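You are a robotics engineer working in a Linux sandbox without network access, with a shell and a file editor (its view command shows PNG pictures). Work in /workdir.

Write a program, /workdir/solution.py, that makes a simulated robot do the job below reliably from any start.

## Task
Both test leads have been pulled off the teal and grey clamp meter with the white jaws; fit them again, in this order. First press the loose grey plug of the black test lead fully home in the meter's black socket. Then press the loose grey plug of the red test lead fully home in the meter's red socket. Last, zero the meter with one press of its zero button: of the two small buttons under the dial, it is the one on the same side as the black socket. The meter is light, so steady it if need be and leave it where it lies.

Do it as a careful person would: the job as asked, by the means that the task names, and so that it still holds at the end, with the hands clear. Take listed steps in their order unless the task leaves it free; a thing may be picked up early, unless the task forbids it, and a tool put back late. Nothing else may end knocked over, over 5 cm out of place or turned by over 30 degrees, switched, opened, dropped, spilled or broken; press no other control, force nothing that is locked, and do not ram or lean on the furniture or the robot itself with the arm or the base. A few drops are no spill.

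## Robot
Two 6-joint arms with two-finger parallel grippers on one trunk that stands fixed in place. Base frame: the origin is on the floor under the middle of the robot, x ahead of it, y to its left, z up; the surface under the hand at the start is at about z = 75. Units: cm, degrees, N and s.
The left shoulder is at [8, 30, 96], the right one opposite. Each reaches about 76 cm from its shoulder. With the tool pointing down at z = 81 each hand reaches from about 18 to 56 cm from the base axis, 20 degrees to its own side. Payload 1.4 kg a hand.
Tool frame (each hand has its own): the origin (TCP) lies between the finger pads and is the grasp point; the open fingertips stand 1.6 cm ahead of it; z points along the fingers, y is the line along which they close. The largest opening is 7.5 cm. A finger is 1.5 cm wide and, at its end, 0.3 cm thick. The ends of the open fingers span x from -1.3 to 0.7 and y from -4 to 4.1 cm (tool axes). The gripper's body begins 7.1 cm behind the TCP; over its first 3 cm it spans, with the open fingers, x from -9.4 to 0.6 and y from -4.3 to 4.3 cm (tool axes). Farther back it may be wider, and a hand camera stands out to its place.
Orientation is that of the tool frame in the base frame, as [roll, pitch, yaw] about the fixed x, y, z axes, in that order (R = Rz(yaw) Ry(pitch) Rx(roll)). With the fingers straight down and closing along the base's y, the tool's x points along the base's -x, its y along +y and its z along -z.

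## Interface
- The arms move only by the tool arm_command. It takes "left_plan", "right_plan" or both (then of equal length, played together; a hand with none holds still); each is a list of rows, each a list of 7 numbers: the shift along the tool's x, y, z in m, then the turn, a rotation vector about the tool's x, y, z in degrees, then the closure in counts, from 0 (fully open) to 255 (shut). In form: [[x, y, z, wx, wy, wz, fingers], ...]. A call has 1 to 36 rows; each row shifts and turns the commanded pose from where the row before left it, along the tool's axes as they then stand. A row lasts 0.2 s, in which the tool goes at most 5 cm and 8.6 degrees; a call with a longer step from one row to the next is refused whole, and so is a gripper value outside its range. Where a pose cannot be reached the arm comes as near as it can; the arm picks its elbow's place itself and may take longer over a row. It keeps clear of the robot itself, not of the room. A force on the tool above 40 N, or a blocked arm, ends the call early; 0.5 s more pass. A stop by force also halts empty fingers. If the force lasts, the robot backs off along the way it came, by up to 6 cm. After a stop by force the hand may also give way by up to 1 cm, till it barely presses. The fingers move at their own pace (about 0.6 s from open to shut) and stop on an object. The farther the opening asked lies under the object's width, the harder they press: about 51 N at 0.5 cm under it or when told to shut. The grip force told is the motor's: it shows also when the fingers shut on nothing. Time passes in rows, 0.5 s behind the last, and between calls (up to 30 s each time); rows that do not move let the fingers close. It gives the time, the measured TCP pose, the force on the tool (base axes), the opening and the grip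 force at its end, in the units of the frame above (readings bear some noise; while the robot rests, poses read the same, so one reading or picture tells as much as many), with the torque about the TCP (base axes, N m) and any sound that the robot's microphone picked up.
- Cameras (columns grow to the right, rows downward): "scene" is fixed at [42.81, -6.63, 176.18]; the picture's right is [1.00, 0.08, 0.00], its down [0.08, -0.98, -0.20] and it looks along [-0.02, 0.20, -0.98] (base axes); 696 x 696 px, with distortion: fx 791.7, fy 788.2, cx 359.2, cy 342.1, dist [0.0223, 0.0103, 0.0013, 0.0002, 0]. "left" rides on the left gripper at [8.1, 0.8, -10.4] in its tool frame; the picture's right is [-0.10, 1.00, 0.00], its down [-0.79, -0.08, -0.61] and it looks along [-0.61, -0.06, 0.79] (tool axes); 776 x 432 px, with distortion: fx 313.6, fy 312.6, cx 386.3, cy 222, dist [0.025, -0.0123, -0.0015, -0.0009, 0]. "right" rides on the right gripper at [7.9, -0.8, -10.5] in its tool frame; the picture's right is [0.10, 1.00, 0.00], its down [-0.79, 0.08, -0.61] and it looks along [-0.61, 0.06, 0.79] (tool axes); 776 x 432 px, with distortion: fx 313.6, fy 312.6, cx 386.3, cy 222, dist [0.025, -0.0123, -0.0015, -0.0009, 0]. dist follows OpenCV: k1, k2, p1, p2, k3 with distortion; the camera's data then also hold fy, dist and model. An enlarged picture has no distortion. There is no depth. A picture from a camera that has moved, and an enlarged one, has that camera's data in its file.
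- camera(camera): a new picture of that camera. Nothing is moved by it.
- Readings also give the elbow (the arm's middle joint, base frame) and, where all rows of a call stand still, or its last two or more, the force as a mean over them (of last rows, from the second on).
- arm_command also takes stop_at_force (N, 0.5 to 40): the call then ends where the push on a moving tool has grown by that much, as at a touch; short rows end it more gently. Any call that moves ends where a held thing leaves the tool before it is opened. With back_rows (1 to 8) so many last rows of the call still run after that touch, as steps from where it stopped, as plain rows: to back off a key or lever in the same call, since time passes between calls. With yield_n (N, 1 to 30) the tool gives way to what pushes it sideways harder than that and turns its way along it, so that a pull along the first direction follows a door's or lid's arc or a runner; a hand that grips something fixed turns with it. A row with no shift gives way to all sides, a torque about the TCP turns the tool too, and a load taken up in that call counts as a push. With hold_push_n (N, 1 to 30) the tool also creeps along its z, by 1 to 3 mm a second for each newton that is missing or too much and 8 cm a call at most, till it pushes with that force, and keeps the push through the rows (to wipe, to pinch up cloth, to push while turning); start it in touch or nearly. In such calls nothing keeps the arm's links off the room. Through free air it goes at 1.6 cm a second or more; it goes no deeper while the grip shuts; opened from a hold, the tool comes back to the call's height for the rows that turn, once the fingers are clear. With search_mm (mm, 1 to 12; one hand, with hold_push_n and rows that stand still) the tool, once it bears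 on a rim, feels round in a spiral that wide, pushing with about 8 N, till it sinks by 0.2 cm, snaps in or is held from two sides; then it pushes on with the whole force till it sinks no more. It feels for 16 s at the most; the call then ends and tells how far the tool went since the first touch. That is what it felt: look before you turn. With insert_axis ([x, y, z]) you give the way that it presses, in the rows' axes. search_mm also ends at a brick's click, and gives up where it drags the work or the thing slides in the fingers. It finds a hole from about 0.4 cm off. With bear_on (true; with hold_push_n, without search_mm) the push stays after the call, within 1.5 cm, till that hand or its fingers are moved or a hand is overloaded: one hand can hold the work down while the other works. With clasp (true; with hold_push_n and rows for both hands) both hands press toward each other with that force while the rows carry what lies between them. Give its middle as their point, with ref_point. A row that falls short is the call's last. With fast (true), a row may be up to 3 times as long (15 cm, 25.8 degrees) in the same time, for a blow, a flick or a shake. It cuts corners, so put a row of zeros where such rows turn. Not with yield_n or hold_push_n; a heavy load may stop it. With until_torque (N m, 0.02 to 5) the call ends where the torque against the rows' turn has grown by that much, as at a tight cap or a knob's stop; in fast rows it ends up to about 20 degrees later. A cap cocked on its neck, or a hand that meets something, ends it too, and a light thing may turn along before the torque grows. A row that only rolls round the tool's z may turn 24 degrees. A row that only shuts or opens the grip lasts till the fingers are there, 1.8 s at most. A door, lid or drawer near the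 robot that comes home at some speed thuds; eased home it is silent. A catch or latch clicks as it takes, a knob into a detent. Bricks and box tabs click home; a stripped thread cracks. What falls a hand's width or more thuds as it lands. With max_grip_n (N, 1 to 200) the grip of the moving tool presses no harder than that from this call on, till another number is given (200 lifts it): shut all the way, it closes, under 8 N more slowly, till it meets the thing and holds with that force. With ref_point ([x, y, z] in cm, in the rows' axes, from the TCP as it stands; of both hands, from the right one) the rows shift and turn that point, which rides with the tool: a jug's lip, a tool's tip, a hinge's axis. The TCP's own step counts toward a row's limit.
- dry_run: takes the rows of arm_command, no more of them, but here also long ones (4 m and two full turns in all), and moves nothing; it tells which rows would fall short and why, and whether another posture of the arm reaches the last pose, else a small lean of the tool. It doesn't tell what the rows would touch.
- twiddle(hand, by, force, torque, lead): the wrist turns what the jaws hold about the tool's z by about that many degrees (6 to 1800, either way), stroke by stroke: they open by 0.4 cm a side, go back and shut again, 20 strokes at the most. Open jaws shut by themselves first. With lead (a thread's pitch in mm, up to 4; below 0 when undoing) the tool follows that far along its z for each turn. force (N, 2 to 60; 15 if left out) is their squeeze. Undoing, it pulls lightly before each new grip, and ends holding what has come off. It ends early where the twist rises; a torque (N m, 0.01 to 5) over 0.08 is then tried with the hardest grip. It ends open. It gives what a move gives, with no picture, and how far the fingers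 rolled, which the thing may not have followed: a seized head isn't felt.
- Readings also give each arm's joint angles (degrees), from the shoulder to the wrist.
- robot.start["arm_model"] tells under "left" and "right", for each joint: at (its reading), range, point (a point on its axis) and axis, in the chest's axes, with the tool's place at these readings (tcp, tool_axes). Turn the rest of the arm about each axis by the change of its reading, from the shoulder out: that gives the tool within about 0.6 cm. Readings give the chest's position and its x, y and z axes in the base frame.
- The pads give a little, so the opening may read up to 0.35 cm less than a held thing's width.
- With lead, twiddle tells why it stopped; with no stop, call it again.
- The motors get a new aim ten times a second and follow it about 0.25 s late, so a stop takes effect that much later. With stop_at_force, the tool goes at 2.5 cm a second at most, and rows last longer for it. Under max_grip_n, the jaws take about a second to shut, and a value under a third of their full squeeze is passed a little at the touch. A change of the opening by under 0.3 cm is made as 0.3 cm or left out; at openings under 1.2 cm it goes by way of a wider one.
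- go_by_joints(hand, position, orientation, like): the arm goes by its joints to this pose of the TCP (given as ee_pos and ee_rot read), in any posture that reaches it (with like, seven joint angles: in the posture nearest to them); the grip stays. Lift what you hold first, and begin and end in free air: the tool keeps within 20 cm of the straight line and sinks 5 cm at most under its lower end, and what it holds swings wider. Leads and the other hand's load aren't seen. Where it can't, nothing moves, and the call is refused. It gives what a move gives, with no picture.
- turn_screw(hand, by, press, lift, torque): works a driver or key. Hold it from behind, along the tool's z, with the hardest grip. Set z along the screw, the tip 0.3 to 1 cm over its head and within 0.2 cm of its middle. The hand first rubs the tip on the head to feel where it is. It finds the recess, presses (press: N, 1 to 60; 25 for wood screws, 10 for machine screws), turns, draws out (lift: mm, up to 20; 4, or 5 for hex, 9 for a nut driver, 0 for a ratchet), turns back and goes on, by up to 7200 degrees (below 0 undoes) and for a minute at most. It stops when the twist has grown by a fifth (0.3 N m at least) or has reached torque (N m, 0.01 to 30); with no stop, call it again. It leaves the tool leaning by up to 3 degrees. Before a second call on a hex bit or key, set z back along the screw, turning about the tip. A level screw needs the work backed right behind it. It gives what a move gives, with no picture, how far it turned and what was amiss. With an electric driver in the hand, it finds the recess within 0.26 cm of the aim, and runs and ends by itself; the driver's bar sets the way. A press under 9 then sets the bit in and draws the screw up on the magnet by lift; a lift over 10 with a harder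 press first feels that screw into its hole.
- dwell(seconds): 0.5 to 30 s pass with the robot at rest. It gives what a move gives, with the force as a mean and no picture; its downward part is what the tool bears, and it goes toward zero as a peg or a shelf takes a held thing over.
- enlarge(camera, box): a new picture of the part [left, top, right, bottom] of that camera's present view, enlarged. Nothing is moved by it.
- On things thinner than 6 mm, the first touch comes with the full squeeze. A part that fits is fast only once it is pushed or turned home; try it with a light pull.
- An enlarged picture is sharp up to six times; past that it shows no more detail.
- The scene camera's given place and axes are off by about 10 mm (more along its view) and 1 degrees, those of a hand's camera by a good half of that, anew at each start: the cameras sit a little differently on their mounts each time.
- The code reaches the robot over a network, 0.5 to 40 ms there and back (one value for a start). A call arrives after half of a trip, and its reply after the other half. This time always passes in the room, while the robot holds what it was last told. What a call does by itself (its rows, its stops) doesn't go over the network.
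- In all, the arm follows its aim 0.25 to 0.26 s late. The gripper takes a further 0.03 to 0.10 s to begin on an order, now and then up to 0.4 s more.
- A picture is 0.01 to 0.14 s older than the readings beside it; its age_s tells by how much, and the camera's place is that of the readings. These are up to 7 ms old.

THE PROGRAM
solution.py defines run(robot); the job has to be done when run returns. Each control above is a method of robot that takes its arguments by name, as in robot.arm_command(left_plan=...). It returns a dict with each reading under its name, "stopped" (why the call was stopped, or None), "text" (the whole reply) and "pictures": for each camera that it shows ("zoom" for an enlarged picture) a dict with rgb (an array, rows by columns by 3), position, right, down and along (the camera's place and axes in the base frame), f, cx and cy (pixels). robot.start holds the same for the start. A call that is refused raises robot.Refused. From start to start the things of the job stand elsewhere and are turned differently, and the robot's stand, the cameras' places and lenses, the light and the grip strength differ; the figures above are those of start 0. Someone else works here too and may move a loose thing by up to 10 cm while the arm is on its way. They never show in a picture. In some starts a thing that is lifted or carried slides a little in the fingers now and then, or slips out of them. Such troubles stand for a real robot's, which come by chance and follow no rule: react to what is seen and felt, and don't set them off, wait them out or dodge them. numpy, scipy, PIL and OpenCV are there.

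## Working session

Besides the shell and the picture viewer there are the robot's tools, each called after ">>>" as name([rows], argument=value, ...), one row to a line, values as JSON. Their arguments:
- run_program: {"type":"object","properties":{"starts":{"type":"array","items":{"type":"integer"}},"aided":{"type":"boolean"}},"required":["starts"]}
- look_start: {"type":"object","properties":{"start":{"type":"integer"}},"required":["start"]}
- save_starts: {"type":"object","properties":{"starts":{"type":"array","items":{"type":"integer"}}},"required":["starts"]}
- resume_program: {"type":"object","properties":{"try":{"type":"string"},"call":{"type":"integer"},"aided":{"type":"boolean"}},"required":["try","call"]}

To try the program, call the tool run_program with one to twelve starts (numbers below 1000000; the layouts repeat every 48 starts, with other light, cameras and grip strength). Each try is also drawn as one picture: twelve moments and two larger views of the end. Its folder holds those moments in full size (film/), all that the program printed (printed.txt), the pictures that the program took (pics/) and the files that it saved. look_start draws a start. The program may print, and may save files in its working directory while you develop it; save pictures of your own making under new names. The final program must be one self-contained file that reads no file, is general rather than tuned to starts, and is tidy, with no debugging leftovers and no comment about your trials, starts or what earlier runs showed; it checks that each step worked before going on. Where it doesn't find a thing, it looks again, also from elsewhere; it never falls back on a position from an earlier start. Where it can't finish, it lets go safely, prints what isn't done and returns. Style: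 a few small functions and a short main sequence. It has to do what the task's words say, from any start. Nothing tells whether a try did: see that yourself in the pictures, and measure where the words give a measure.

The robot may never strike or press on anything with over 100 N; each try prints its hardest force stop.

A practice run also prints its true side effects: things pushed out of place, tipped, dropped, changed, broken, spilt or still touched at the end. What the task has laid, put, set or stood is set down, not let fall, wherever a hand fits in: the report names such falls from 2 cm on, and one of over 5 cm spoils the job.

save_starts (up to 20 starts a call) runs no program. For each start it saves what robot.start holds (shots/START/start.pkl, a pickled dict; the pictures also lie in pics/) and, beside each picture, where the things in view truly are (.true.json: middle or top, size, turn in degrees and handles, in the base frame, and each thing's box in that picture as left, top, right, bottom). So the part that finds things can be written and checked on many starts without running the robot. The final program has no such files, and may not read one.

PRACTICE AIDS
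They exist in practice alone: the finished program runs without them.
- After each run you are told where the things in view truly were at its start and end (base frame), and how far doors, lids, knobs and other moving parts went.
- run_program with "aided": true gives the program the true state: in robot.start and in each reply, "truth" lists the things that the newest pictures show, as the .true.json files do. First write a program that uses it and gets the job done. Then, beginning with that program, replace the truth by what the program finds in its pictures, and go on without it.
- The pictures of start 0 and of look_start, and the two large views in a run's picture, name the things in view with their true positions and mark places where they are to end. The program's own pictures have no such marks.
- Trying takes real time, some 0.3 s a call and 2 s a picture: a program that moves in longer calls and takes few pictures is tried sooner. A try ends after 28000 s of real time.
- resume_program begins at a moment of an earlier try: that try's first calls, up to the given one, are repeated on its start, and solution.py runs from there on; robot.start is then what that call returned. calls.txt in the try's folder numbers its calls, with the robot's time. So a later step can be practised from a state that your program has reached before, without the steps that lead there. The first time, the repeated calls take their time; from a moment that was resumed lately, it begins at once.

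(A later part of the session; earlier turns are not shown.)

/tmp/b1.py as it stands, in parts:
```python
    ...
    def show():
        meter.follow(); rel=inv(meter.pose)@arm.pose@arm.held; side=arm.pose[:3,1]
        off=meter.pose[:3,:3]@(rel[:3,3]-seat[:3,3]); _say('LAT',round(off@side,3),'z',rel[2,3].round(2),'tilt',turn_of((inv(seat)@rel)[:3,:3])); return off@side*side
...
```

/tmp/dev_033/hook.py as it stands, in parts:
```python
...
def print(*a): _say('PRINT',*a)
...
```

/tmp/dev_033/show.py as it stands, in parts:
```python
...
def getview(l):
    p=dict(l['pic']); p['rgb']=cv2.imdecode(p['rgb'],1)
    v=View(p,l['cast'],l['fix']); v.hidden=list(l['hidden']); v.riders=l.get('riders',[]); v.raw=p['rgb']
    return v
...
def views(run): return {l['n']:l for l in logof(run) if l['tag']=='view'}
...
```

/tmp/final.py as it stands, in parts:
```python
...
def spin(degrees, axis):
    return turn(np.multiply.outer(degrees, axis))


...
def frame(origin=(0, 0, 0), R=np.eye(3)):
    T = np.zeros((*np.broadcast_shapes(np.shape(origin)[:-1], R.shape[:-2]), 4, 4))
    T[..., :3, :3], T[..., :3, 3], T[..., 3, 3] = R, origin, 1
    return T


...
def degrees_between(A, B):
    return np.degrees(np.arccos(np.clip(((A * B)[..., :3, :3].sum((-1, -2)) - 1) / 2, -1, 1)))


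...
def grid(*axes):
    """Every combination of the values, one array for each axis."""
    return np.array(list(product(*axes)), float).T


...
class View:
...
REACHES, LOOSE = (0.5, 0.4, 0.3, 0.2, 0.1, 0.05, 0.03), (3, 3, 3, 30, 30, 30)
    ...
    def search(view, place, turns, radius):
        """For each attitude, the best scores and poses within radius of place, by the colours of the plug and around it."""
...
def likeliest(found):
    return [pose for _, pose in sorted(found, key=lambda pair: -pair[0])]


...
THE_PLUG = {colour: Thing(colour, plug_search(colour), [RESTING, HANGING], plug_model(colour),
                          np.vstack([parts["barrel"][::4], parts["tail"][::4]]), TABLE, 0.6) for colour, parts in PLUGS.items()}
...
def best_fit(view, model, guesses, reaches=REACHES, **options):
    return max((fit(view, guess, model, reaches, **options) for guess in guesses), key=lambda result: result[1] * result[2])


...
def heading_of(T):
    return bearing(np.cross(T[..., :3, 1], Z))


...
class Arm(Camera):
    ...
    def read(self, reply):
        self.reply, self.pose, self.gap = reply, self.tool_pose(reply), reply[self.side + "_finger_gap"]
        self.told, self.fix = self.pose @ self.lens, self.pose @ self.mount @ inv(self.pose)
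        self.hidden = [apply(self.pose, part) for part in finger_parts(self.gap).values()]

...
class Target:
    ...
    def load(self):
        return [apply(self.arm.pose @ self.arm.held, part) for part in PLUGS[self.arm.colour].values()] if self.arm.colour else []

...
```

```bash
cd /workdir; ls runs/*/out.pkl | awk -F/ '{print $2}' | tr '\n' ' '; cat > dev/t70.py <<'EOF'
import glob,pickle,collections
exec(open('/tmp/final.py').read()); np.set_printoptions(precision=2,suppress=True,linewidth=200)
R=[]
for f in sorted(glob.glob('runs/*/out.pkl')):
    try: o=pickle.load(open(f,'rb'))
    except Exception as e: continue
    for x in o:
        if isinstance(x,dict) and 'total' in x: x['run']=f.split('/')[1]; R.append(x)
st=collections.defaultdict(lambda:[0,0,0,0])
for x in R:
    s=st[x['run'][:3],x['s'],x.get('f')]; s[0]+=1; s[1]+=x['total']==0; s[2]+=x['c']>1; s[3]+=x['total']>max(x['c'],1)
for k,v in sorted(st.items()): print(k,'n,none,double in press,more in lift',v)
by=collections.defaultdict(list)
for x in R:
    if x['s'] in('sN','sE'): by[x['run'],x['k']].append(x)
for k,v in by.items():
    p=v[0]['press']
    if any(x['total']>1 for x in v if x['s']=='sN'): print(k,v[0]['side'],f"h{heading_of(p):.0f} t{np.degrees(np.arcsin(-p[2,0])):.0f} r{np.degrees(np.arcsin(p[2,1])):.0f}",[(x['s'],x['c'],x['total'],x['d'].round(2).tolist()) for x in v if x['s']=='sN'])
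EOF
python3 dev/t70.py | cut -c1-260
```

```text
024_start0 024_start2 024_start21 024_start25 024_start3 024_start30 024_start34 024_start9 026_start0 026_start2 026_start3 026_start9 027_start0 027_start2 027_start3 027_start9 029_start2 029_start26 029_start3 029_start9 ('024', 'sA', None) n,none,double in press,more in lift [41, 1, 9, 4]
('024', 'sB', None) n,none,double in press,more in lift [41, 2, 20, 8]
('024', 'sC', None) n,none,double in press,more in lift [40, 0, 14, 0]
('024', 'sD', None) n,none,double in press,more in lift [41, 0, 10, 6]
('026', 'near', 'f1') n,none,double in press,more in lift [8, 0, 3, 2]
('026', 'near', 'f2') n,none,double in press,more in lift [4, 0, 0, 1]
('026', 'near', 'f3') n,none,double in press,more in lift [3, 0, 1, 0]
('026', 'sE', 'f1') n,none,double in press,more in lift [12, 1, 1, 2]
('026', 'sE', 'f2') n,none,double in press,more in lift [9, 0, 2, 0]
('026', 'sE', 'f3') n,none,double in press,more in lift [7, 1, 2, 3]
('026', 'sF', 'f1') n,none,double in press,more in lift [7, 1, 5, 5]
('026', 'sF', 'f2') n,none,double in press,more in lift [6, 0, 5, 1]
('026', 'sF', 'f3') n,none,double in press,more in lift [13, 3, 8, 5]
('026', 'sG', 'f1') n,none,double in press,more in lift [11, 1, 6, 7]
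('026', 'sG', 'f2') n,none,double in press,more in lift [11, 0, 10, 1]
('026', 'sG', 'f3') n,none,double in press,more in lift [8, 0, 5, 2]
('026', 'sH', 'f1') n,none,double in press,more in lift [9, 1, 6, 1]
('026', 'sH', 'f2') n,none,double in press,more in lift [12, 2, 8, 1]
('026', 'sH', 'f3') n,none,double in press,more in lift [10, 1, 6, 3]
('026', 'sI', 'f1') n,none,double in press,more in lift [30, 3, 21, 15]
('026', 'sK', 'f1') n,none,double in press,more in lift [10, 1, 6, 2]
('026', 'sK', 'f2') n,none,double in press,more in lift [12, 0, 10, 0]
('026', 'sK', 'f3') n,none,double in press,more in lift [8, 0, 4, 2]
('026', 'sL', 'f1') n,none,double in press,more in lift [10, 1, 4, 6]
('026', 'sL', 'f2') n,none,double in press,more in lift [10, 0, 4, 5]
('026', 'sL', 'f3') n,none,double in press,more in lift [9, 1, 2, 4]
('027', 'near', 'f2') n,none,double in press,more in lift [1, 0, 0, 0]
('027', 'near', 'f6') n,none,double in press,more in lift [1, 0, 0, 0]
('027', 'sE', 'f2') n,none,double in press,more in lift [8, 1, 0, 0]
('027', 'sE', 'f4') n,none,double in press,more in lift [11, 0, 1, 0]
('027', 'sE', 'f6') n,none,double in press,more in lift [9, 0, 1, 0]
('027', 'sL', 'f2') n,none,double in press,more in lift [5, 0, 2, 3]
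('027', 'sL', 'f4') n,none,double in press,more in lift [3, 0, 2, 0]
('027', 'sL', 'f6') n,none,double in press,more in lift [6, 0, 3, 3]
('027', 'sP', 'f2') n,none,double in press,more in lift [12, 1, 2, 1]
('027', 'sP', 'f4') n,none,double in press,more in lift [6, 0, 2, 0]
('027', 'sP', 'f6') n,none,double in press,more in lift [10, 0, 1, 0]
('027', 'sQ', 'f2') n,none,double in press,more in lift [8, 0, 3, 5]
('027', 'sQ', 'f4') n,none,double in press,more in lift [12, 0, 6, 0]
('027', 'sQ', 'f6') n,none,double in press,more in lift [8, 0, 4, 5]
('027', 'sV', 'f2') n,none,double in press,more in lift [11, 0, 5, 0]
('027', 'sV', 'f4') n,none,double in press,more in lift [13, 0, 9, 0]
('027', 'sV', 'f6') n,none,double in press,more in lift [4, 0, 3, 1]
('027', 'sW', 'f2') n,none,double in press,more in lift [8, 2, 4, 0]
('027', 'sW', 'f4') n,none,double in press,more in lift [9, 3, 2, 0]
('027', 'sW', 'f6') n,none,double in press,more in lift [10, 3, 4, 0]
('029', 'near', 'f4') n,none,double in press,more in lift [1, 0, 0, 0]
('029', 'sE', 'f4') n,none,double in press,more in lift [19, 0, 0, 0]
('029', 'sN', 'f4') n,none,double in press,more in lift [18, 0, 0, 0]
('029', 'sU', 'f4') n,none,double in press,more in lift [10, 0, 7, 0]
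('029', 'sX', 'f4') n,none,double in press,more in lift [9, 1, 2, 0]
('029', 'sY', 'f4') n,none,double in press,more in lift [6, 1, 3, 0]
('029', 'sZ', 'f4') n,none,double in press,more in lift [5, 1, 2, 0]
```

```bash
cd /workdir; for d in runs/02[2-9]_start* runs/03[0-7]_start*; do [ -f $d/log.txt ] || continue; awk -v d=${d#runs/} '/BEGIN hand_over/{on=1; n=$1; s=""} on&&/TAKEN|DONE hand_over|STOPPED|INSERT|CARRY/{s=s" | "$3" "$4" "$5} on&&/Starting this step|INSERT True|LATE/{sub(/.*again: /,""); print d, n, s, "=>", $0; on=0}' $d/log.txt; done | cut -c1-250
```

```text
022_start15 77  | TAKEN 0.98  | DONE hand_over  => the socket is out of reach with this grasp.
022_start25 35  => the plug is not where it was.
022_start25 80  => the plug is not where it was.
022_start25 121  | TAKEN 1.0  | DONE hand_over  | CARRY yaw 90 | INSERT True  => 159 359.8 INSERT True
028_start28 158  | STOPPED stopped in => the right arm has stopped in row 1 (right hand): the held thing left the tool; the commanded pose is now the measured one.
028_start28 186  | TAKEN 0.97  | STOPPED stopped in => the left arm has stopped in row 9 (left hand): the arm was blocked (forearm on the other arm); the commanded pose is now the measured one.
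028_start28 301  | TAKEN 1.01  | DONE hand_over  | CARRY yaw 162 | INSERT True  => 347 698.2 INSERT True
028_start29 359  => the plug is not where it was.
030_start41 113  | TAKEN 0.98  | DONE hand_over  | CARRY yaw -174 | INSERT True  => 216 254.3 INSERT True
030_start42 90  | STOPPED stopped in => the right arm has stopped in row 1 (right hand): the held thing left the tool; the commanded pose is now the measured one.
030_start44 91  | TAKEN 0.98  | DONE hand_over  | CARRY yaw -48 | INSERT False  | CARRY yaw -18 | INSERT True  => 228 305.8 INSERT True
031_start58 68  | TAKEN 0.99  | DONE hand_over  | CARRY yaw 138 | INSERT True  => 103 167.2 INSERT True
031_start58 429  | TAKEN 0.97  | DONE hand_over  | CARRY yaw 138 => 462 805.5 LATE
031_start84 215  => the hands cannot meet.
031_start90 83  | TAKEN 0.98  | DONE hand_over  | CARRY yaw -168 | INSERT True  => 166 213.9 INSERT True
031_start90 218  | TAKEN 0.98  | DONE hand_over  | CARRY yaw 108 | INSERT False  | CARRY yaw 90 | INSERT False  => the plug does not snap home.
033_start106 73  => the plug is not where it was.
033_start113 164  | TAKEN 0.99  | DONE hand_over  | CARRY yaw 90 | INSERT True  => 201 310.7 INSERT True
033_start137 209  | TAKEN 0.99  | DONE hand_over  | CARRY yaw 126 => 301 421.6 LATE
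033_start138 99  | TAKEN 0.99  | DONE hand_over  | CARRY yaw 174 | INSERT True  => 144 232.8 INSERT True
037_start217 38  | TAKEN 1.0  | DONE hand_over  | CARRY yaw 84 | INSERT True  =>  75 119.9 INSERT True
037_start233 187  => the plug is not where it was.
037_start233 234  => the target is out of reach.
037_start233 319  | TAKEN 1.0  | DONE hand_over  | CARRY yaw 162 | INSERT True  => 366 634.8 INSERT True
037_start233 391  => 393 702.6 LATE
037_start237 73  => the plug has turned in the fingers.
```

```bash
cd /workdir; cat dev/t20.py; cat dev/show.py | head -60
```

```text
# offline planner over all layouts
exec(open('/workdir/dev/dbg.py').read())
S={**pickle.load(open('dev/scene0.pkl','rb')),**pickle.load(open('dev/scene1.pkl','rb'))}
class B:
    def __init__(s,m): s.meter=m; s.seated={}; s.failed=[]; s.meters={k:m for k in SHOULDER}; s.arms={k:type('A',(),{'drift':0*Z}) for k in SHOULDER}
    def solids(s,m): return meter_solids(m)+[x for c,seat in s.seated.items() for x in plug_solids(c,m@seat)]
    def doubt(s,k,T): return 0
    def failures(s,k): return 0
def tl(T): return np.degrees(np.arcsin(-T[2,0]))
for s in map(int,sys.argv[1:]):
    q,cast,o=S[s]; v=View(q,cast,np.eye(4)); b=B(o['meter']); b.spots=bare_spots(v); line=f'{s:2d}'; t0=time.time()
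    for c in PLUGS:
        P=o[c].copy(); P[2,3]+=TABLE-apply(P,THE_PLUG[c].corners)[:,2].min(); lead=read_lead(v,c,P,b.meter); b.hindrance=hindrance(b,c,lead); b.detour=detour_cost(b,c,lead)
        line+=f' | {c[0]} l{angle(P[:3,2],Z):.0f} e{lead.ease:.0f} D{b.detour:.0f}'; sides=list(SHOULDER); nb=None
        if lead.free<99: line+=f' PIN{lead.free:.0f}/{lacking(c,lead):.0f}'
        sides=[choose_puller(b,c,P,lead)] if lacking(c,lead)>0 else list(SHOULDER)
        G=grasps(b,c,{k:P for k in sides},lead)
        if not G: line+=' NONE'; continue
        g=G[0]; line+=f' {g.cost:.0f} {g.side[0]} {g.sequel[:4]} t{tl(P@g.tool):.0f} r{degrees_between(g.tool,g.shut):.0f}'; side=g.side; held=inv(g.shut); st=heading_of(P@g.shut)[None]+lead.ease
        if lacking(c,lead)>0:
            cost,hold,wait,sh=choose_pull(b,side,c,held,shifted(P,first_lift(P,lead)),lead); line+=f' PULL {cost:.0f} x{hold[0,3]:.0f} turn{degrees_between(wait,P@g.shut):.0f} {sh[:3,3].round()}'
        if g.sequel=='hand over':
            cost,pl,take=choose_meeting(b,g.side,c,held,lead,st[0]); side=OTHER[side]; st=turned_with(st,pl@inv(held),pl,take); held=inv(take); line+=f' M{cost:.0f} f{int(take[0,0]>0)}'
        cost,seat=cheapest(seat_costs(b,side,c,held[None],lead,st),SEATS[c]); b.seated[c]=seat
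        line+=f' seat {cost:.0f} y{bearing(seat[:3,0]):.0f} t{tl(b.meter@seat@inv(held)):.0f} f{int(held[0,0]>0)} b{st[0]-heading_of(b.meter@seat@inv(held)):.0f}'
    cost,p,side=min(((*choose_press(b,sd),sd) for sd in SHOULDER),key=lambda t:t[0])
    print(line,f'| z {cost:.0f} {side[0]} t{tl(b.meter@p):.0f} {time.time()-t0:.0f}s',flush=True)
exec(open('/workdir/dev/dbg.py').read())
def getview(l):
    p=dict(l['pic']); p['rgb']=cv2.imdecode(p['rgb'],1)
    v=View(p,l['cast'],l['fix']); v.hidden=list(l['hidden']); v.riders=l.get('riders',[]); v.raw=p['rgb']
    return v
def logof(run): return pickle.load(open(glob.glob(f'/workdir/runs/{run}/log.pkl')[0],'rb'))
def views(run): return {l['n']:l for l in logof(run) if l['tag']=='view'}
def picture(l,marks=True):
    v=getview(l); im=np.ascontiguousarray(v.raw[...,::-1])
    if marks:
        for kind,pose,*_ in l['fits']:
            draw(v,pose,meter_model if kind=='meter' else finger_model(l['gap']) if kind=='finger' else plug_model(kind,True),im)
        for h in v.hidden: cv2.polylines(im,[np.round(h).astype(np.int32)],True,(255,200,0),1)
    return im
if __name__=='__main__' and len(sys.argv)>1:
    raw='-r' in sys.argv; args=[a for a in sys.argv[1:] if a!='-r']; ims=[]; labs=[]
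    for a in args:
        if not a.isdigit(): run=a; V=views(a); continue
        n=min(V,key=lambda k:abs(k-int(a))); ims.append(picture(V[n],not raw)); labs.append(f'{run} {n}')
    c=2 if len(ims)<=4 else 3
    sheet(ims,c,776 if c==2 else 600,'a',labs)
```

```bash
cd /workdir; python3 dev/show.py 037_start233 193 239 324 033_start106 79 028_start29 364 037_start217 43; for a in "037_start233 187 196" "037_start233 234 243" "033_start106 73 81" "028_start29 359 366"; do set -- $a; awk -v a=$2 -v b=$3 '$1>=a&&$1<=b' runs/$1/log.txt | cut -c1-200; done
```

```text
187 279.9   move r 4 [41.89 10.57 83.76] h-21 t34 r9 lag [0.16 0.4  1.4 ] F [ 0.1 -1.4 -3.8] gap 0.53 lee15
187 279.9 BEGIN hand_over
188 279.9 REHEARSE True every row is in reach
189 284.8   move r 19 [35.19 -1.92 90.87] h58 t19 r48 lag [-0.03  0.04  0.62] F [-2.6  0.  -1.1] gap 0.53 lee25
190 284.8  fit right black [37.11 -0.13 88.29] z[-0.6   0.37  0.71] h-120 0.96 60 moved [ 0.09 -0.05 -0.05] 1
190 284.8  fit right black [37.09 -0.2  88.31] z[-0.6   0.37  0.71] h-120 0.95 60 moved [0.18 0.27 0.02] 0
192 294.0   move l 37 [31.43  4.57 95.78] h-118 t31 r45 lag [-0.15 -0.09 -0.15] F [1.9 0.6 1.6] gap 2.23 lee22
193 294.0  fit left black [38.07 -3.86 89.71] z[-0.69  0.4   0.61] h-109 0.28 38 moved [ 0.97 -3.73  1.42] 19
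193 294.0 PRINT Starting this step again: the plug is not where it was.
194 298.4   move l 3 [31.41  4.57 95.75] h-118 t31 r45 lag [-0.13 -0.09 -0.12] F [-0.1  0.9  2. ] gap 7.5 lee22
195 303.8   move l 24 [24.96 44.92 93.71] h35 t15 r-0 lag [0.04 0.08 0.29] F [-1.5 -1.2  0. ] gap 7.5 lee15
195 303.8 BEGIN lay_down
196 304.9   move r 1 [35.02 -2.06 91.1 ] h57 t18 r49 lag [0.14 0.18 0.89] F [-1.7  0.2 -2.7] gap 0.53 lee25
234 393.3   move l 4 [35.09  8.26 82.77] h15 t26 r-0 lag [ 0.28 -0.39  0.63] F [ 0.4  0.7 -2.1] gap 0.58 lee13
234 393.3 BEGIN hand_over
235 393.3 REHEARSE True every row is in reach
236 399.9   move l 27 [35.87 -9.71 92.33] h177 t-13 r75 lag [-0.18 -0.   -0.27] F [-0.4  1.9  2.7] gap 0.56 lee15
237 399.9  fit left black [ 37.09 -12.02  89.22] z[ 0.   -0.26  0.97] h90 0.84 26 moved [-0.08  0.01 -0.06] 0
238 406.1   move r 28 [ 37.16 -15.84  98.95] h89 t54 r0 lag [-0.02  0.4   0.18] F [-1.9  0.2 -1.3] gap 2.18 lee22
239 406.1  fit right black [ 35.06 -11.95  90.79] z[ 0.1  -0.65  0.75] h88 0.62 91 moved [-2.03  0.07  1.57] 27
239 406.1 PRINT Starting this step again: the target is out of reach.
240 409.7   move r 3 [ 37.29 -15.75  98.98] h90 t55 r0 lag [-0.15  0.31  0.15] F [ 0.6 -0.7  0.5] gap 7.45 lee22
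241 414.1   move r 19 [ 25.12 -44.99  93.88] h-34 t15 r0 lag [-0.12 -0.01  0.12] F [ 3.4 -1.1  1.8] gap 7.45 lee15
241 414.1 BEGIN lay_down
242 415.1   move l 1 [35.84 -9.73 92.25] h178 t-13 r75 lag [-0.15  0.02  0.31] F [ 0.5 -0.2 -1.8] gap 0.56 lee15
243 417.7   move l 10 [48.04  7.7  86.96] h-128 t-5 r44 lag [-0.03  0.1   0.43] F [ 2.  -1.9 -1.9] gap 0.56 lee21
243 417.7  settle [-0.03  0.1  -6.56] 0.5
 73 125.6   move r 4 [33.69 15.15 83.95] h155 t-0 r-8 lag [ 0.49 -0.01  1.12] F [ 1.9  1.  -3.3] gap 0.59 lee10
 73 125.6 BEGIN hand_over
 74 125.6 REHEARSE True every row is in reach
 76 134.5   move r 37 [40.22 -1.07 89.03] h-54 t-22 r26 lag [-0.02  0.07  0.87] F [ 3.5  1.6 -1.3] gap 0.59 lee34
 77 134.5  fit right black [37.1  -0.18 88.18] z[0.64 0.39 0.66] h-45 0.67 86 moved [ 0.1  -0.08  0.04] 1
 77 134.5  fit right black [37.07 -0.21 88.24] z[0.69 0.42 0.59] h-48 0.73 91 moved [-0.31  0.24  0.17] 6
 78 140.2   move l 22 [43.68  5.12 94.72] h-31 t15 r-50 lag [-0.01 -0.3  -0.14] F [-6.9  1.7  0.8] gap 2.24 lee28
 79 140.2  fit left black [36.94  2.29 90.34] z[0.62 0.61 0.49] h-33 0.56 57 moved [-0.13  2.49  2.1 ] 20
 79 140.2 PRINT Starting this step again: the plug is not where it was.
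 80 144.0   move l 3 [43.7   5.15 94.75] h-30 t15 r-50 lag [-0.03 -0.33 -0.17] F [ 1.5 -0.7 -0.3] gap 7.5 lee28
 81 147.6   move l 15 [25.24 44.8  93.89] h35 t15 r-0 lag [-0.24  0.2   0.11] F [-0.4 -1.4 -1.2] gap 7.5 lee15
 81 147.6 BEGIN lay_down
359 613.7   move l 4 [ 44.53 -15.48  82.64] h3 t47 r-6 lag [-0.04 -0.19  1.1 ] F [-1.8  3.8 -1.8] gap 0.5 lee13
359 613.7 BEGIN hand_over
360 613.7 REHEARSE True every row is in reach
361 618.1   move l 16 [35.03  2.03 91.14] h-59 t27 r-43 lag [-0.09 -0.03  0.53] F [ 4.3 -0.1 -1.2] gap 0.5 lee27
362 618.1  fit left black [37.08  0.03 88.43] z[-0.61 -0.37  0.71] h119 0.92 60 moved [ 0.02 -0.04  0.01] 1
363 626.1   move r 36 [31.46 -4.34 95.87] h116 t32 r-45 lag [-0.27 -0.21 -0.13] F [1.2 0.1 1.6] gap 2.23 lee21
364 626.1  fit right black [36.75  0.24 90.55] z[-0.03 -0.92  0.38] h165 0.56 81 moved [-0.33  0.2   2.13] 51
364 626.1 PRINT Starting this step again: the plug is not where it was.
365 629.5   move r 3 [31.43 -4.26 95.88] h117 t32 r-45 lag [-0.24 -0.29 -0.14] F [ 0.8 -0.2  0.4] gap 7.5 lee21
366 634.8   move r 24 [ 25.11 -44.5   93.64] h-34 t14 r0 lag [-0.11 -0.5   0.36] F [-2.2  2.4 -1.9] gap 7.5 lee15
366 634.8 BEGIN lay_down
```

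View /workdir/viz/a.png

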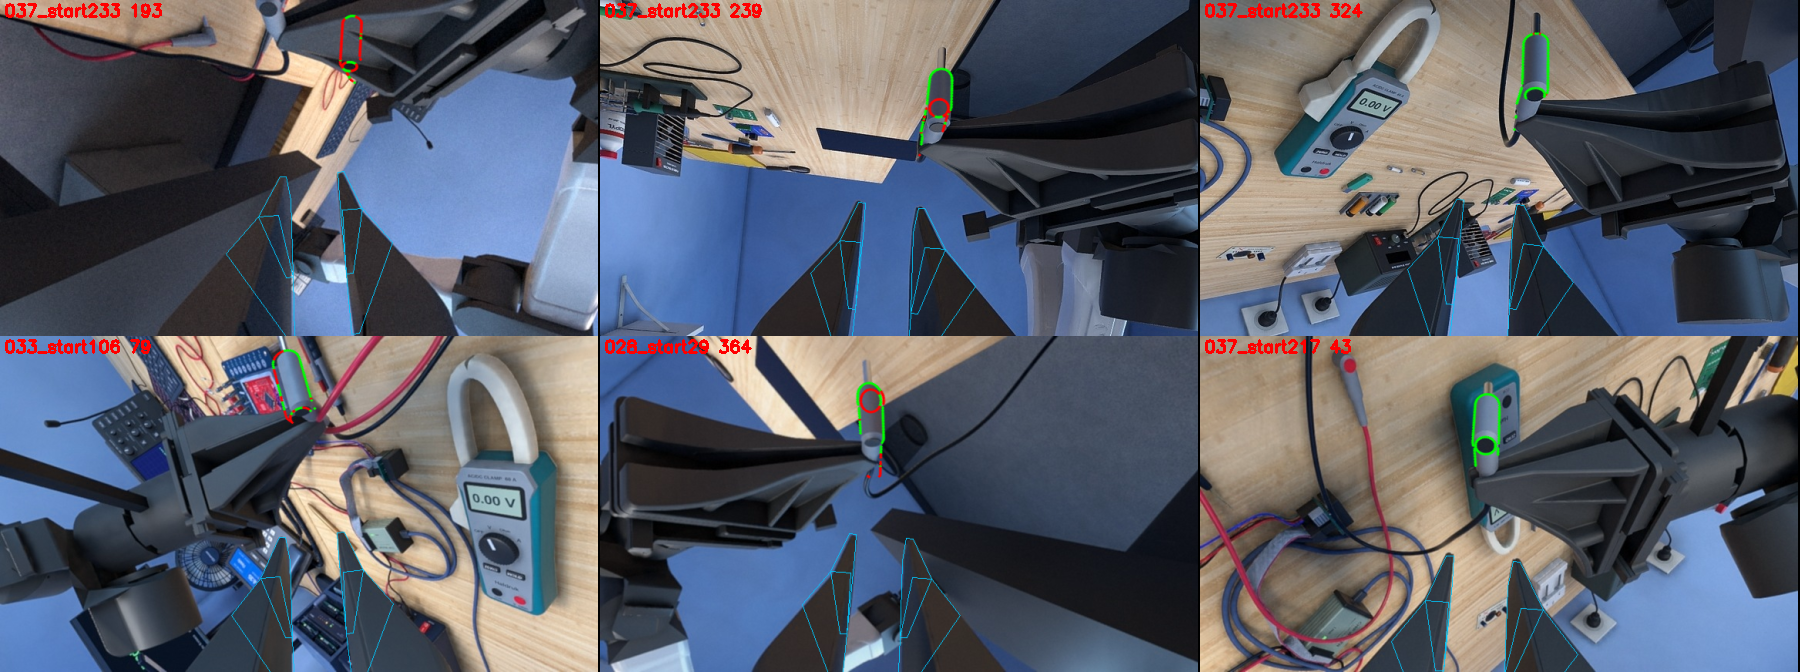

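```bash
cd /workdir; cat > dev/t71.py <<'EOF'
import sys; sys.argv=sys.argv[:1]
exec(open('dev/show.py').read().split("if __name__")[0])
cases=[]
for d in sorted(glob.glob('runs/02[2-9]_start*')+glob.glob('runs/03[0-7]_start*')):
    try: txt=open(d+'/log.txt').read().split('\n')
    except: continue
    ns=[int(l.split()[0]) for l in txt if 'BEGIN hand_over' in l]
    if not ns: continue
    V=views(d[5:])
    for n in ns:
        vs=[V[k] for k in sorted(V) if n<k<n+12 and V[k]['fits']]
        vs=[v for v in vs if v['cam']!=vs[0]['cam'] and v['cam']!='scene'][:1]
        for l in vs:
            kind,pose,share,count,guess=l['fits'][0]; v=getview(l); thing=THE_PLUG[kind]
            nods,yaws=grid((-7,0,7),range(-12,13,4))
            found=likeliest(thing.search(v,guess[:3,3],[*spin(nods,v.axes[0])@guess[:3,:3]@spin(yaws,Z)],6))[:5]
            line=f"{d[5:]} {l['n']} {kind} was {share:.2f} {count:.0f} {degrees_between(pose,guess):.0f}"
            for sl,gs in ((LOOSE,[guess,frame(found[0][:3,3],guess[:3,:3])]+found),((9,9,9,4,4,4),[guess,frame(found[0][:3,3],guess[:3,:3])]+found),((9,9,9,2,2,2),[guess,frame(found[0][:3,3],guess[:3,:3])]+found)):
                p,s,c=best_fit(v,thing.model,gs,slack=sl,prior=None if sl is LOOSE else guess)
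                line+=f" | {s:.2f} {c:.0f} a{degrees_between(p,guess):.0f} {(p-guess)[:3,3].round(1)}"
            print(line,flush=True)
EOF
python3 dev/t71.py
```

```text
022_start15 82 black was 0.95 104 4 | 0.95 104 a4 [ 0.7 -0.2 -0.1] | 0.95 104 a4 [ 0.7 -0.2 -0.1] | 0.95 104 a3 [ 0.7 -0.2 -0.1]
022_start25 40 black was 1.00 119 11 | 1.00 119 a11 [-0.5 -0.9  0.6] | 1.00 118 a11 [-0.5 -0.9  0.6] | 0.98 117 a10 [-0.5 -0.9  0.5]
022_start25 85 black was 0.73 62 15 | 0.73 62 a15 [-0.1  0.4  0.7] | 0.73 63 a15 [-0.1  0.3  0.6] | 0.61 54 a11 [0.1 0.1 0.5]
022_start25 126 black was 0.93 93 11 | 0.93 94 a11 [-0.1 -0.1 -1.9] | 0.93 95 a10 [-0.  -0.1 -2. ] | 0.92 96 a9 [ 0.1 -0.1 -2. ]
028_start28 191 red was 0.81 120 9 | 0.78 117 a9 [ 1.7  0.6 -1.1] | 0.80 117 a9 [ 1.7  0.5 -1.2] | 0.79 115 a7 [ 1.7  0.5 -1.2]
028_start28 306 red was 0.88 132 6 | 0.89 132 a6 [-0.4 -0.4 -0. ] | 0.89 133 a6 [-0.4 -0.4 -0. ] | 0.89 132 a6 [-0.4 -0.4 -0. ]
028_start29 364 black was 0.56 81 51 | 0.38 55 a17 [ 0.8  2.5 -0.1] | 0.41 57 a15 [0.8 1.9 0.1] | 0.39 53 a13 [ 0.9  2.1 -0. ]
030_start41 118 black was 0.98 133 6 | 0.97 132 a6 [-0.2  0.4  1.2] | 0.97 132 a6 [-0.2  0.4  1.2] | 0.98 134 a5 [-0.2  0.5  1.2]
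030_start44 96 black was 0.96 126 6 | 0.95 124 a6 [-0.4 -0.   0. ] | 0.95 124 a6 [-0.4 -0.   0. ] | 0.95 123 a6 [-0.4 -0.   0. ]
031_start58 73 black was 0.88 94 9 | 0.90 99 a9 [ 0.  -0.   0.1] | 0.90 97 a6 [ 0.  -0.   0.1] | 0.88 97 a6 [0.  0.  0.1]
031_start58 434 red was 0.95 62 11 | 0.87 66 a9 [-0.6 -0.2 -0.5] | 0.87 69 a9 [-0.6 -0.2 -0.5] | 0.87 72 a7 [-0.6 -0.  -0.4]
031_start90 88 red was 0.91 87 2 | 0.90 87 a3 [-0.3 -0.1 -1.2] | 0.91 86 a2 [-0.3 -0.1 -1.1] | 0.91 86 a2 [-0.3 -0.1 -1.1]
031_start90 223 black was 0.91 102 8 | 0.91 102 a7 [-0.4  0.3 -0.1] | 0.91 103 a7 [-0.4  0.4 -0.1] | 0.89 105 a7 [-0.3  0.4 -0.1]
033_start106 79 black was 0.56 57 20 | 0.45 59 a36 [0.1 1.3 1.3] | 0.62 60 a11 [-0.1  1.4  1.4] | 0.84 70 a10 [-0.1 -0.1  0.4]
033_start113 169 black was 0.97 142 6 | 0.97 142 a7 [-0.2 -0.7 -1.2] | 0.97 142 a6 [-0.2 -0.6 -1.2] | 0.97 140 a6 [-0.2 -0.6 -1.2]
033_start137 215 black was 0.95 79 4 | 0.92 77 a4 [ 0.6  1.  -2.3] | 0.92 76 a4 [ 0.6  0.9 -2.3] | 0.92 77 a4 [ 0.6  0.9 -2.3]
033_start138 104 red was 0.90 111 8 | 0.89 110 a9 [-0.3  0.7 -0.2] | 0.88 108 a8 [-0.3  0.7 -0.2] | 0.88 109 a8 [-0.3  0.8 -0.3]
037_start217 43 black was 0.98 128 11 | 0.98 128 a11 [-0.7 -1.5  0.6] | 1.00 131 a11 [-0.7 -1.4  0.6] | 1.00 131 a10 [-0.6 -1.4  0.5]
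037_start233 193 black was 0.28 38 19 | 0.29 39 a20 [ 1.  -3.7  1.4] | 0.30 39 a13 [ 1.  -2.7  2. ] | 0.27 33 a3 [ 0.9 -2.   2.2]
037_start233 239 black was 0.62 91 27 | 0.63 90 a26 [-2.1  0.2  1.5] | 0.93 114 a1 [-2.  -0.3  1.6] | 0.93 115 a1 [-2.  -0.3  1.5]
037_start233 324 black was 0.98 118 4 | 0.98 118 a4 [-1.3 -0.4  1.8] | 0.98 118 a4 [-1.3 -0.4  1.8] | 0.99 118 a4 [-1.3 -0.4  1.8]
```

```bash
cd /workdir; for d in runs/02[2-9]_start* runs/03[0-7]_start*; do [ -f $d/log.txt ] || continue; awk -v d=${d#runs/} '/ PLUG /{p=$0; sub(/.*PLUG /,"",p); sub(/ \[.*anchor/,"",p); sub(/ease [-0-9]+ /,"",p); sub(/spots.*/,"",p)} /BEGIN draw_lead/{on=1; n=$1; s=""} on&&/DONE draw_lead|BEGIN hand|STOPPED|INSERT/{s=s" | "$3" "$4} on&&/Starting this step|INSERT True|LATE/{sub(/.*again: /,""); print d, n, p, s, "=>", $0; on=0}' $d/log.txt; done | sed -E 's/  +/ /g' | cut -c1-230
```

```text
022_start17 123 red [-2.35 -1.42] free 4 lacks 10 | STOPPED stopped => the left arm has stopped in row 8 (left hand): the held thing left the tool; the commanded pose is now the measured one.
022_start17 159 red [-2.7 -0.61] free 6 lacks 9 | DONE draw_lead => the plug has to be put down and taken anew.
022_start22 73 red [ 4.51 -3.21] free 16 lacks 1 | DONE draw_lead | INSERT True => 108 170.6 INSERT True
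028_start27 32 black [6.77 3.26] free 10 lacks 9 | DONE draw_lead => the plug has to be put down and taken anew.
028_start28 36 black [21.57 2.87] free 6 lacks 27 | DONE draw_lead | INSERT True => 91 159.6 INSERT True
030_start41 39 black [15.13 -2.72] free 8 lacks 20 => the other hand has no room to steady the meter.
030_start41 96 black [18.81 -2.67] free 8 lacks 23 | DONE draw_lead | BEGIN hand_over | INSERT True => 216 254.3 INSERT True
030_start44 33 black [1.86 3.23] free 14 lacks 1 => the meter is not where it was.
030_start44 76 black [1.78 3.17] free 15 lacks 0 | DONE draw_lead | BEGIN hand_over | INSERT False | INSERT True => 228 305.8 INSERT True
031_start71 82 red [8.41 5.12] free 10 lacks 12 | DONE draw_lead | INSERT True => 121 176.3 INSERT True
031_start76 41 black [19.63 2.64] free 7 lacks 25 | DONE draw_lead | INSERT False | INSERT False => the plug does not snap home.
031_start76 346 red [-1.75 4.06] free 17 lacks 1 => the hand does not come to its place.
033_start113 226 red [-2.54 -1.81] free 5 lacks 10 | DONE draw_lead | INSERT True => 268 415.6 INSERT True
033_start124 41 black [20.41 2.8 ] free 7 lacks 25 | DONE draw_lead | INSERT True => 80 144.3 INSERT True
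033_start124 103 red [-2.27 2.94] free 16 lacks 1 | DONE draw_lead | INSERT True => 161 265.9 INSERT True
033_start137 37 black [15.32 -2.88] free 8 lacks 19 => the other hand has no room to steady the meter.
033_start137 93 black [17.84 -2.25] free 10 lacks 20 | DONE draw_lead | STOPPED stopped => the left arm has stopped in row 20 (left hand): the arm was blocked; the commanded pose is now the measured one.
033_start99 85 red [-0.33 -3.35] free 14 lacks 0 | DONE draw_lead | INSERT True => 129 199.6 INSERT True
037_start194 33 black [-2.52 -3.12] free 3 lacks 14 | DONE draw_lead | INSERT True => 71 110.7 INSERT True
037_start207 98 red [-2.18 3.12] free 12 lacks 5 => a pose is out of reach.
037_start233 35 black [15.37 -2.83] free 8 lacks 19 => the other hand has no room to steady the meter.
037_start233 92 black [19.49 -2.36] free 10 lacks 22 => the other hand has no room to steady the meter.
```

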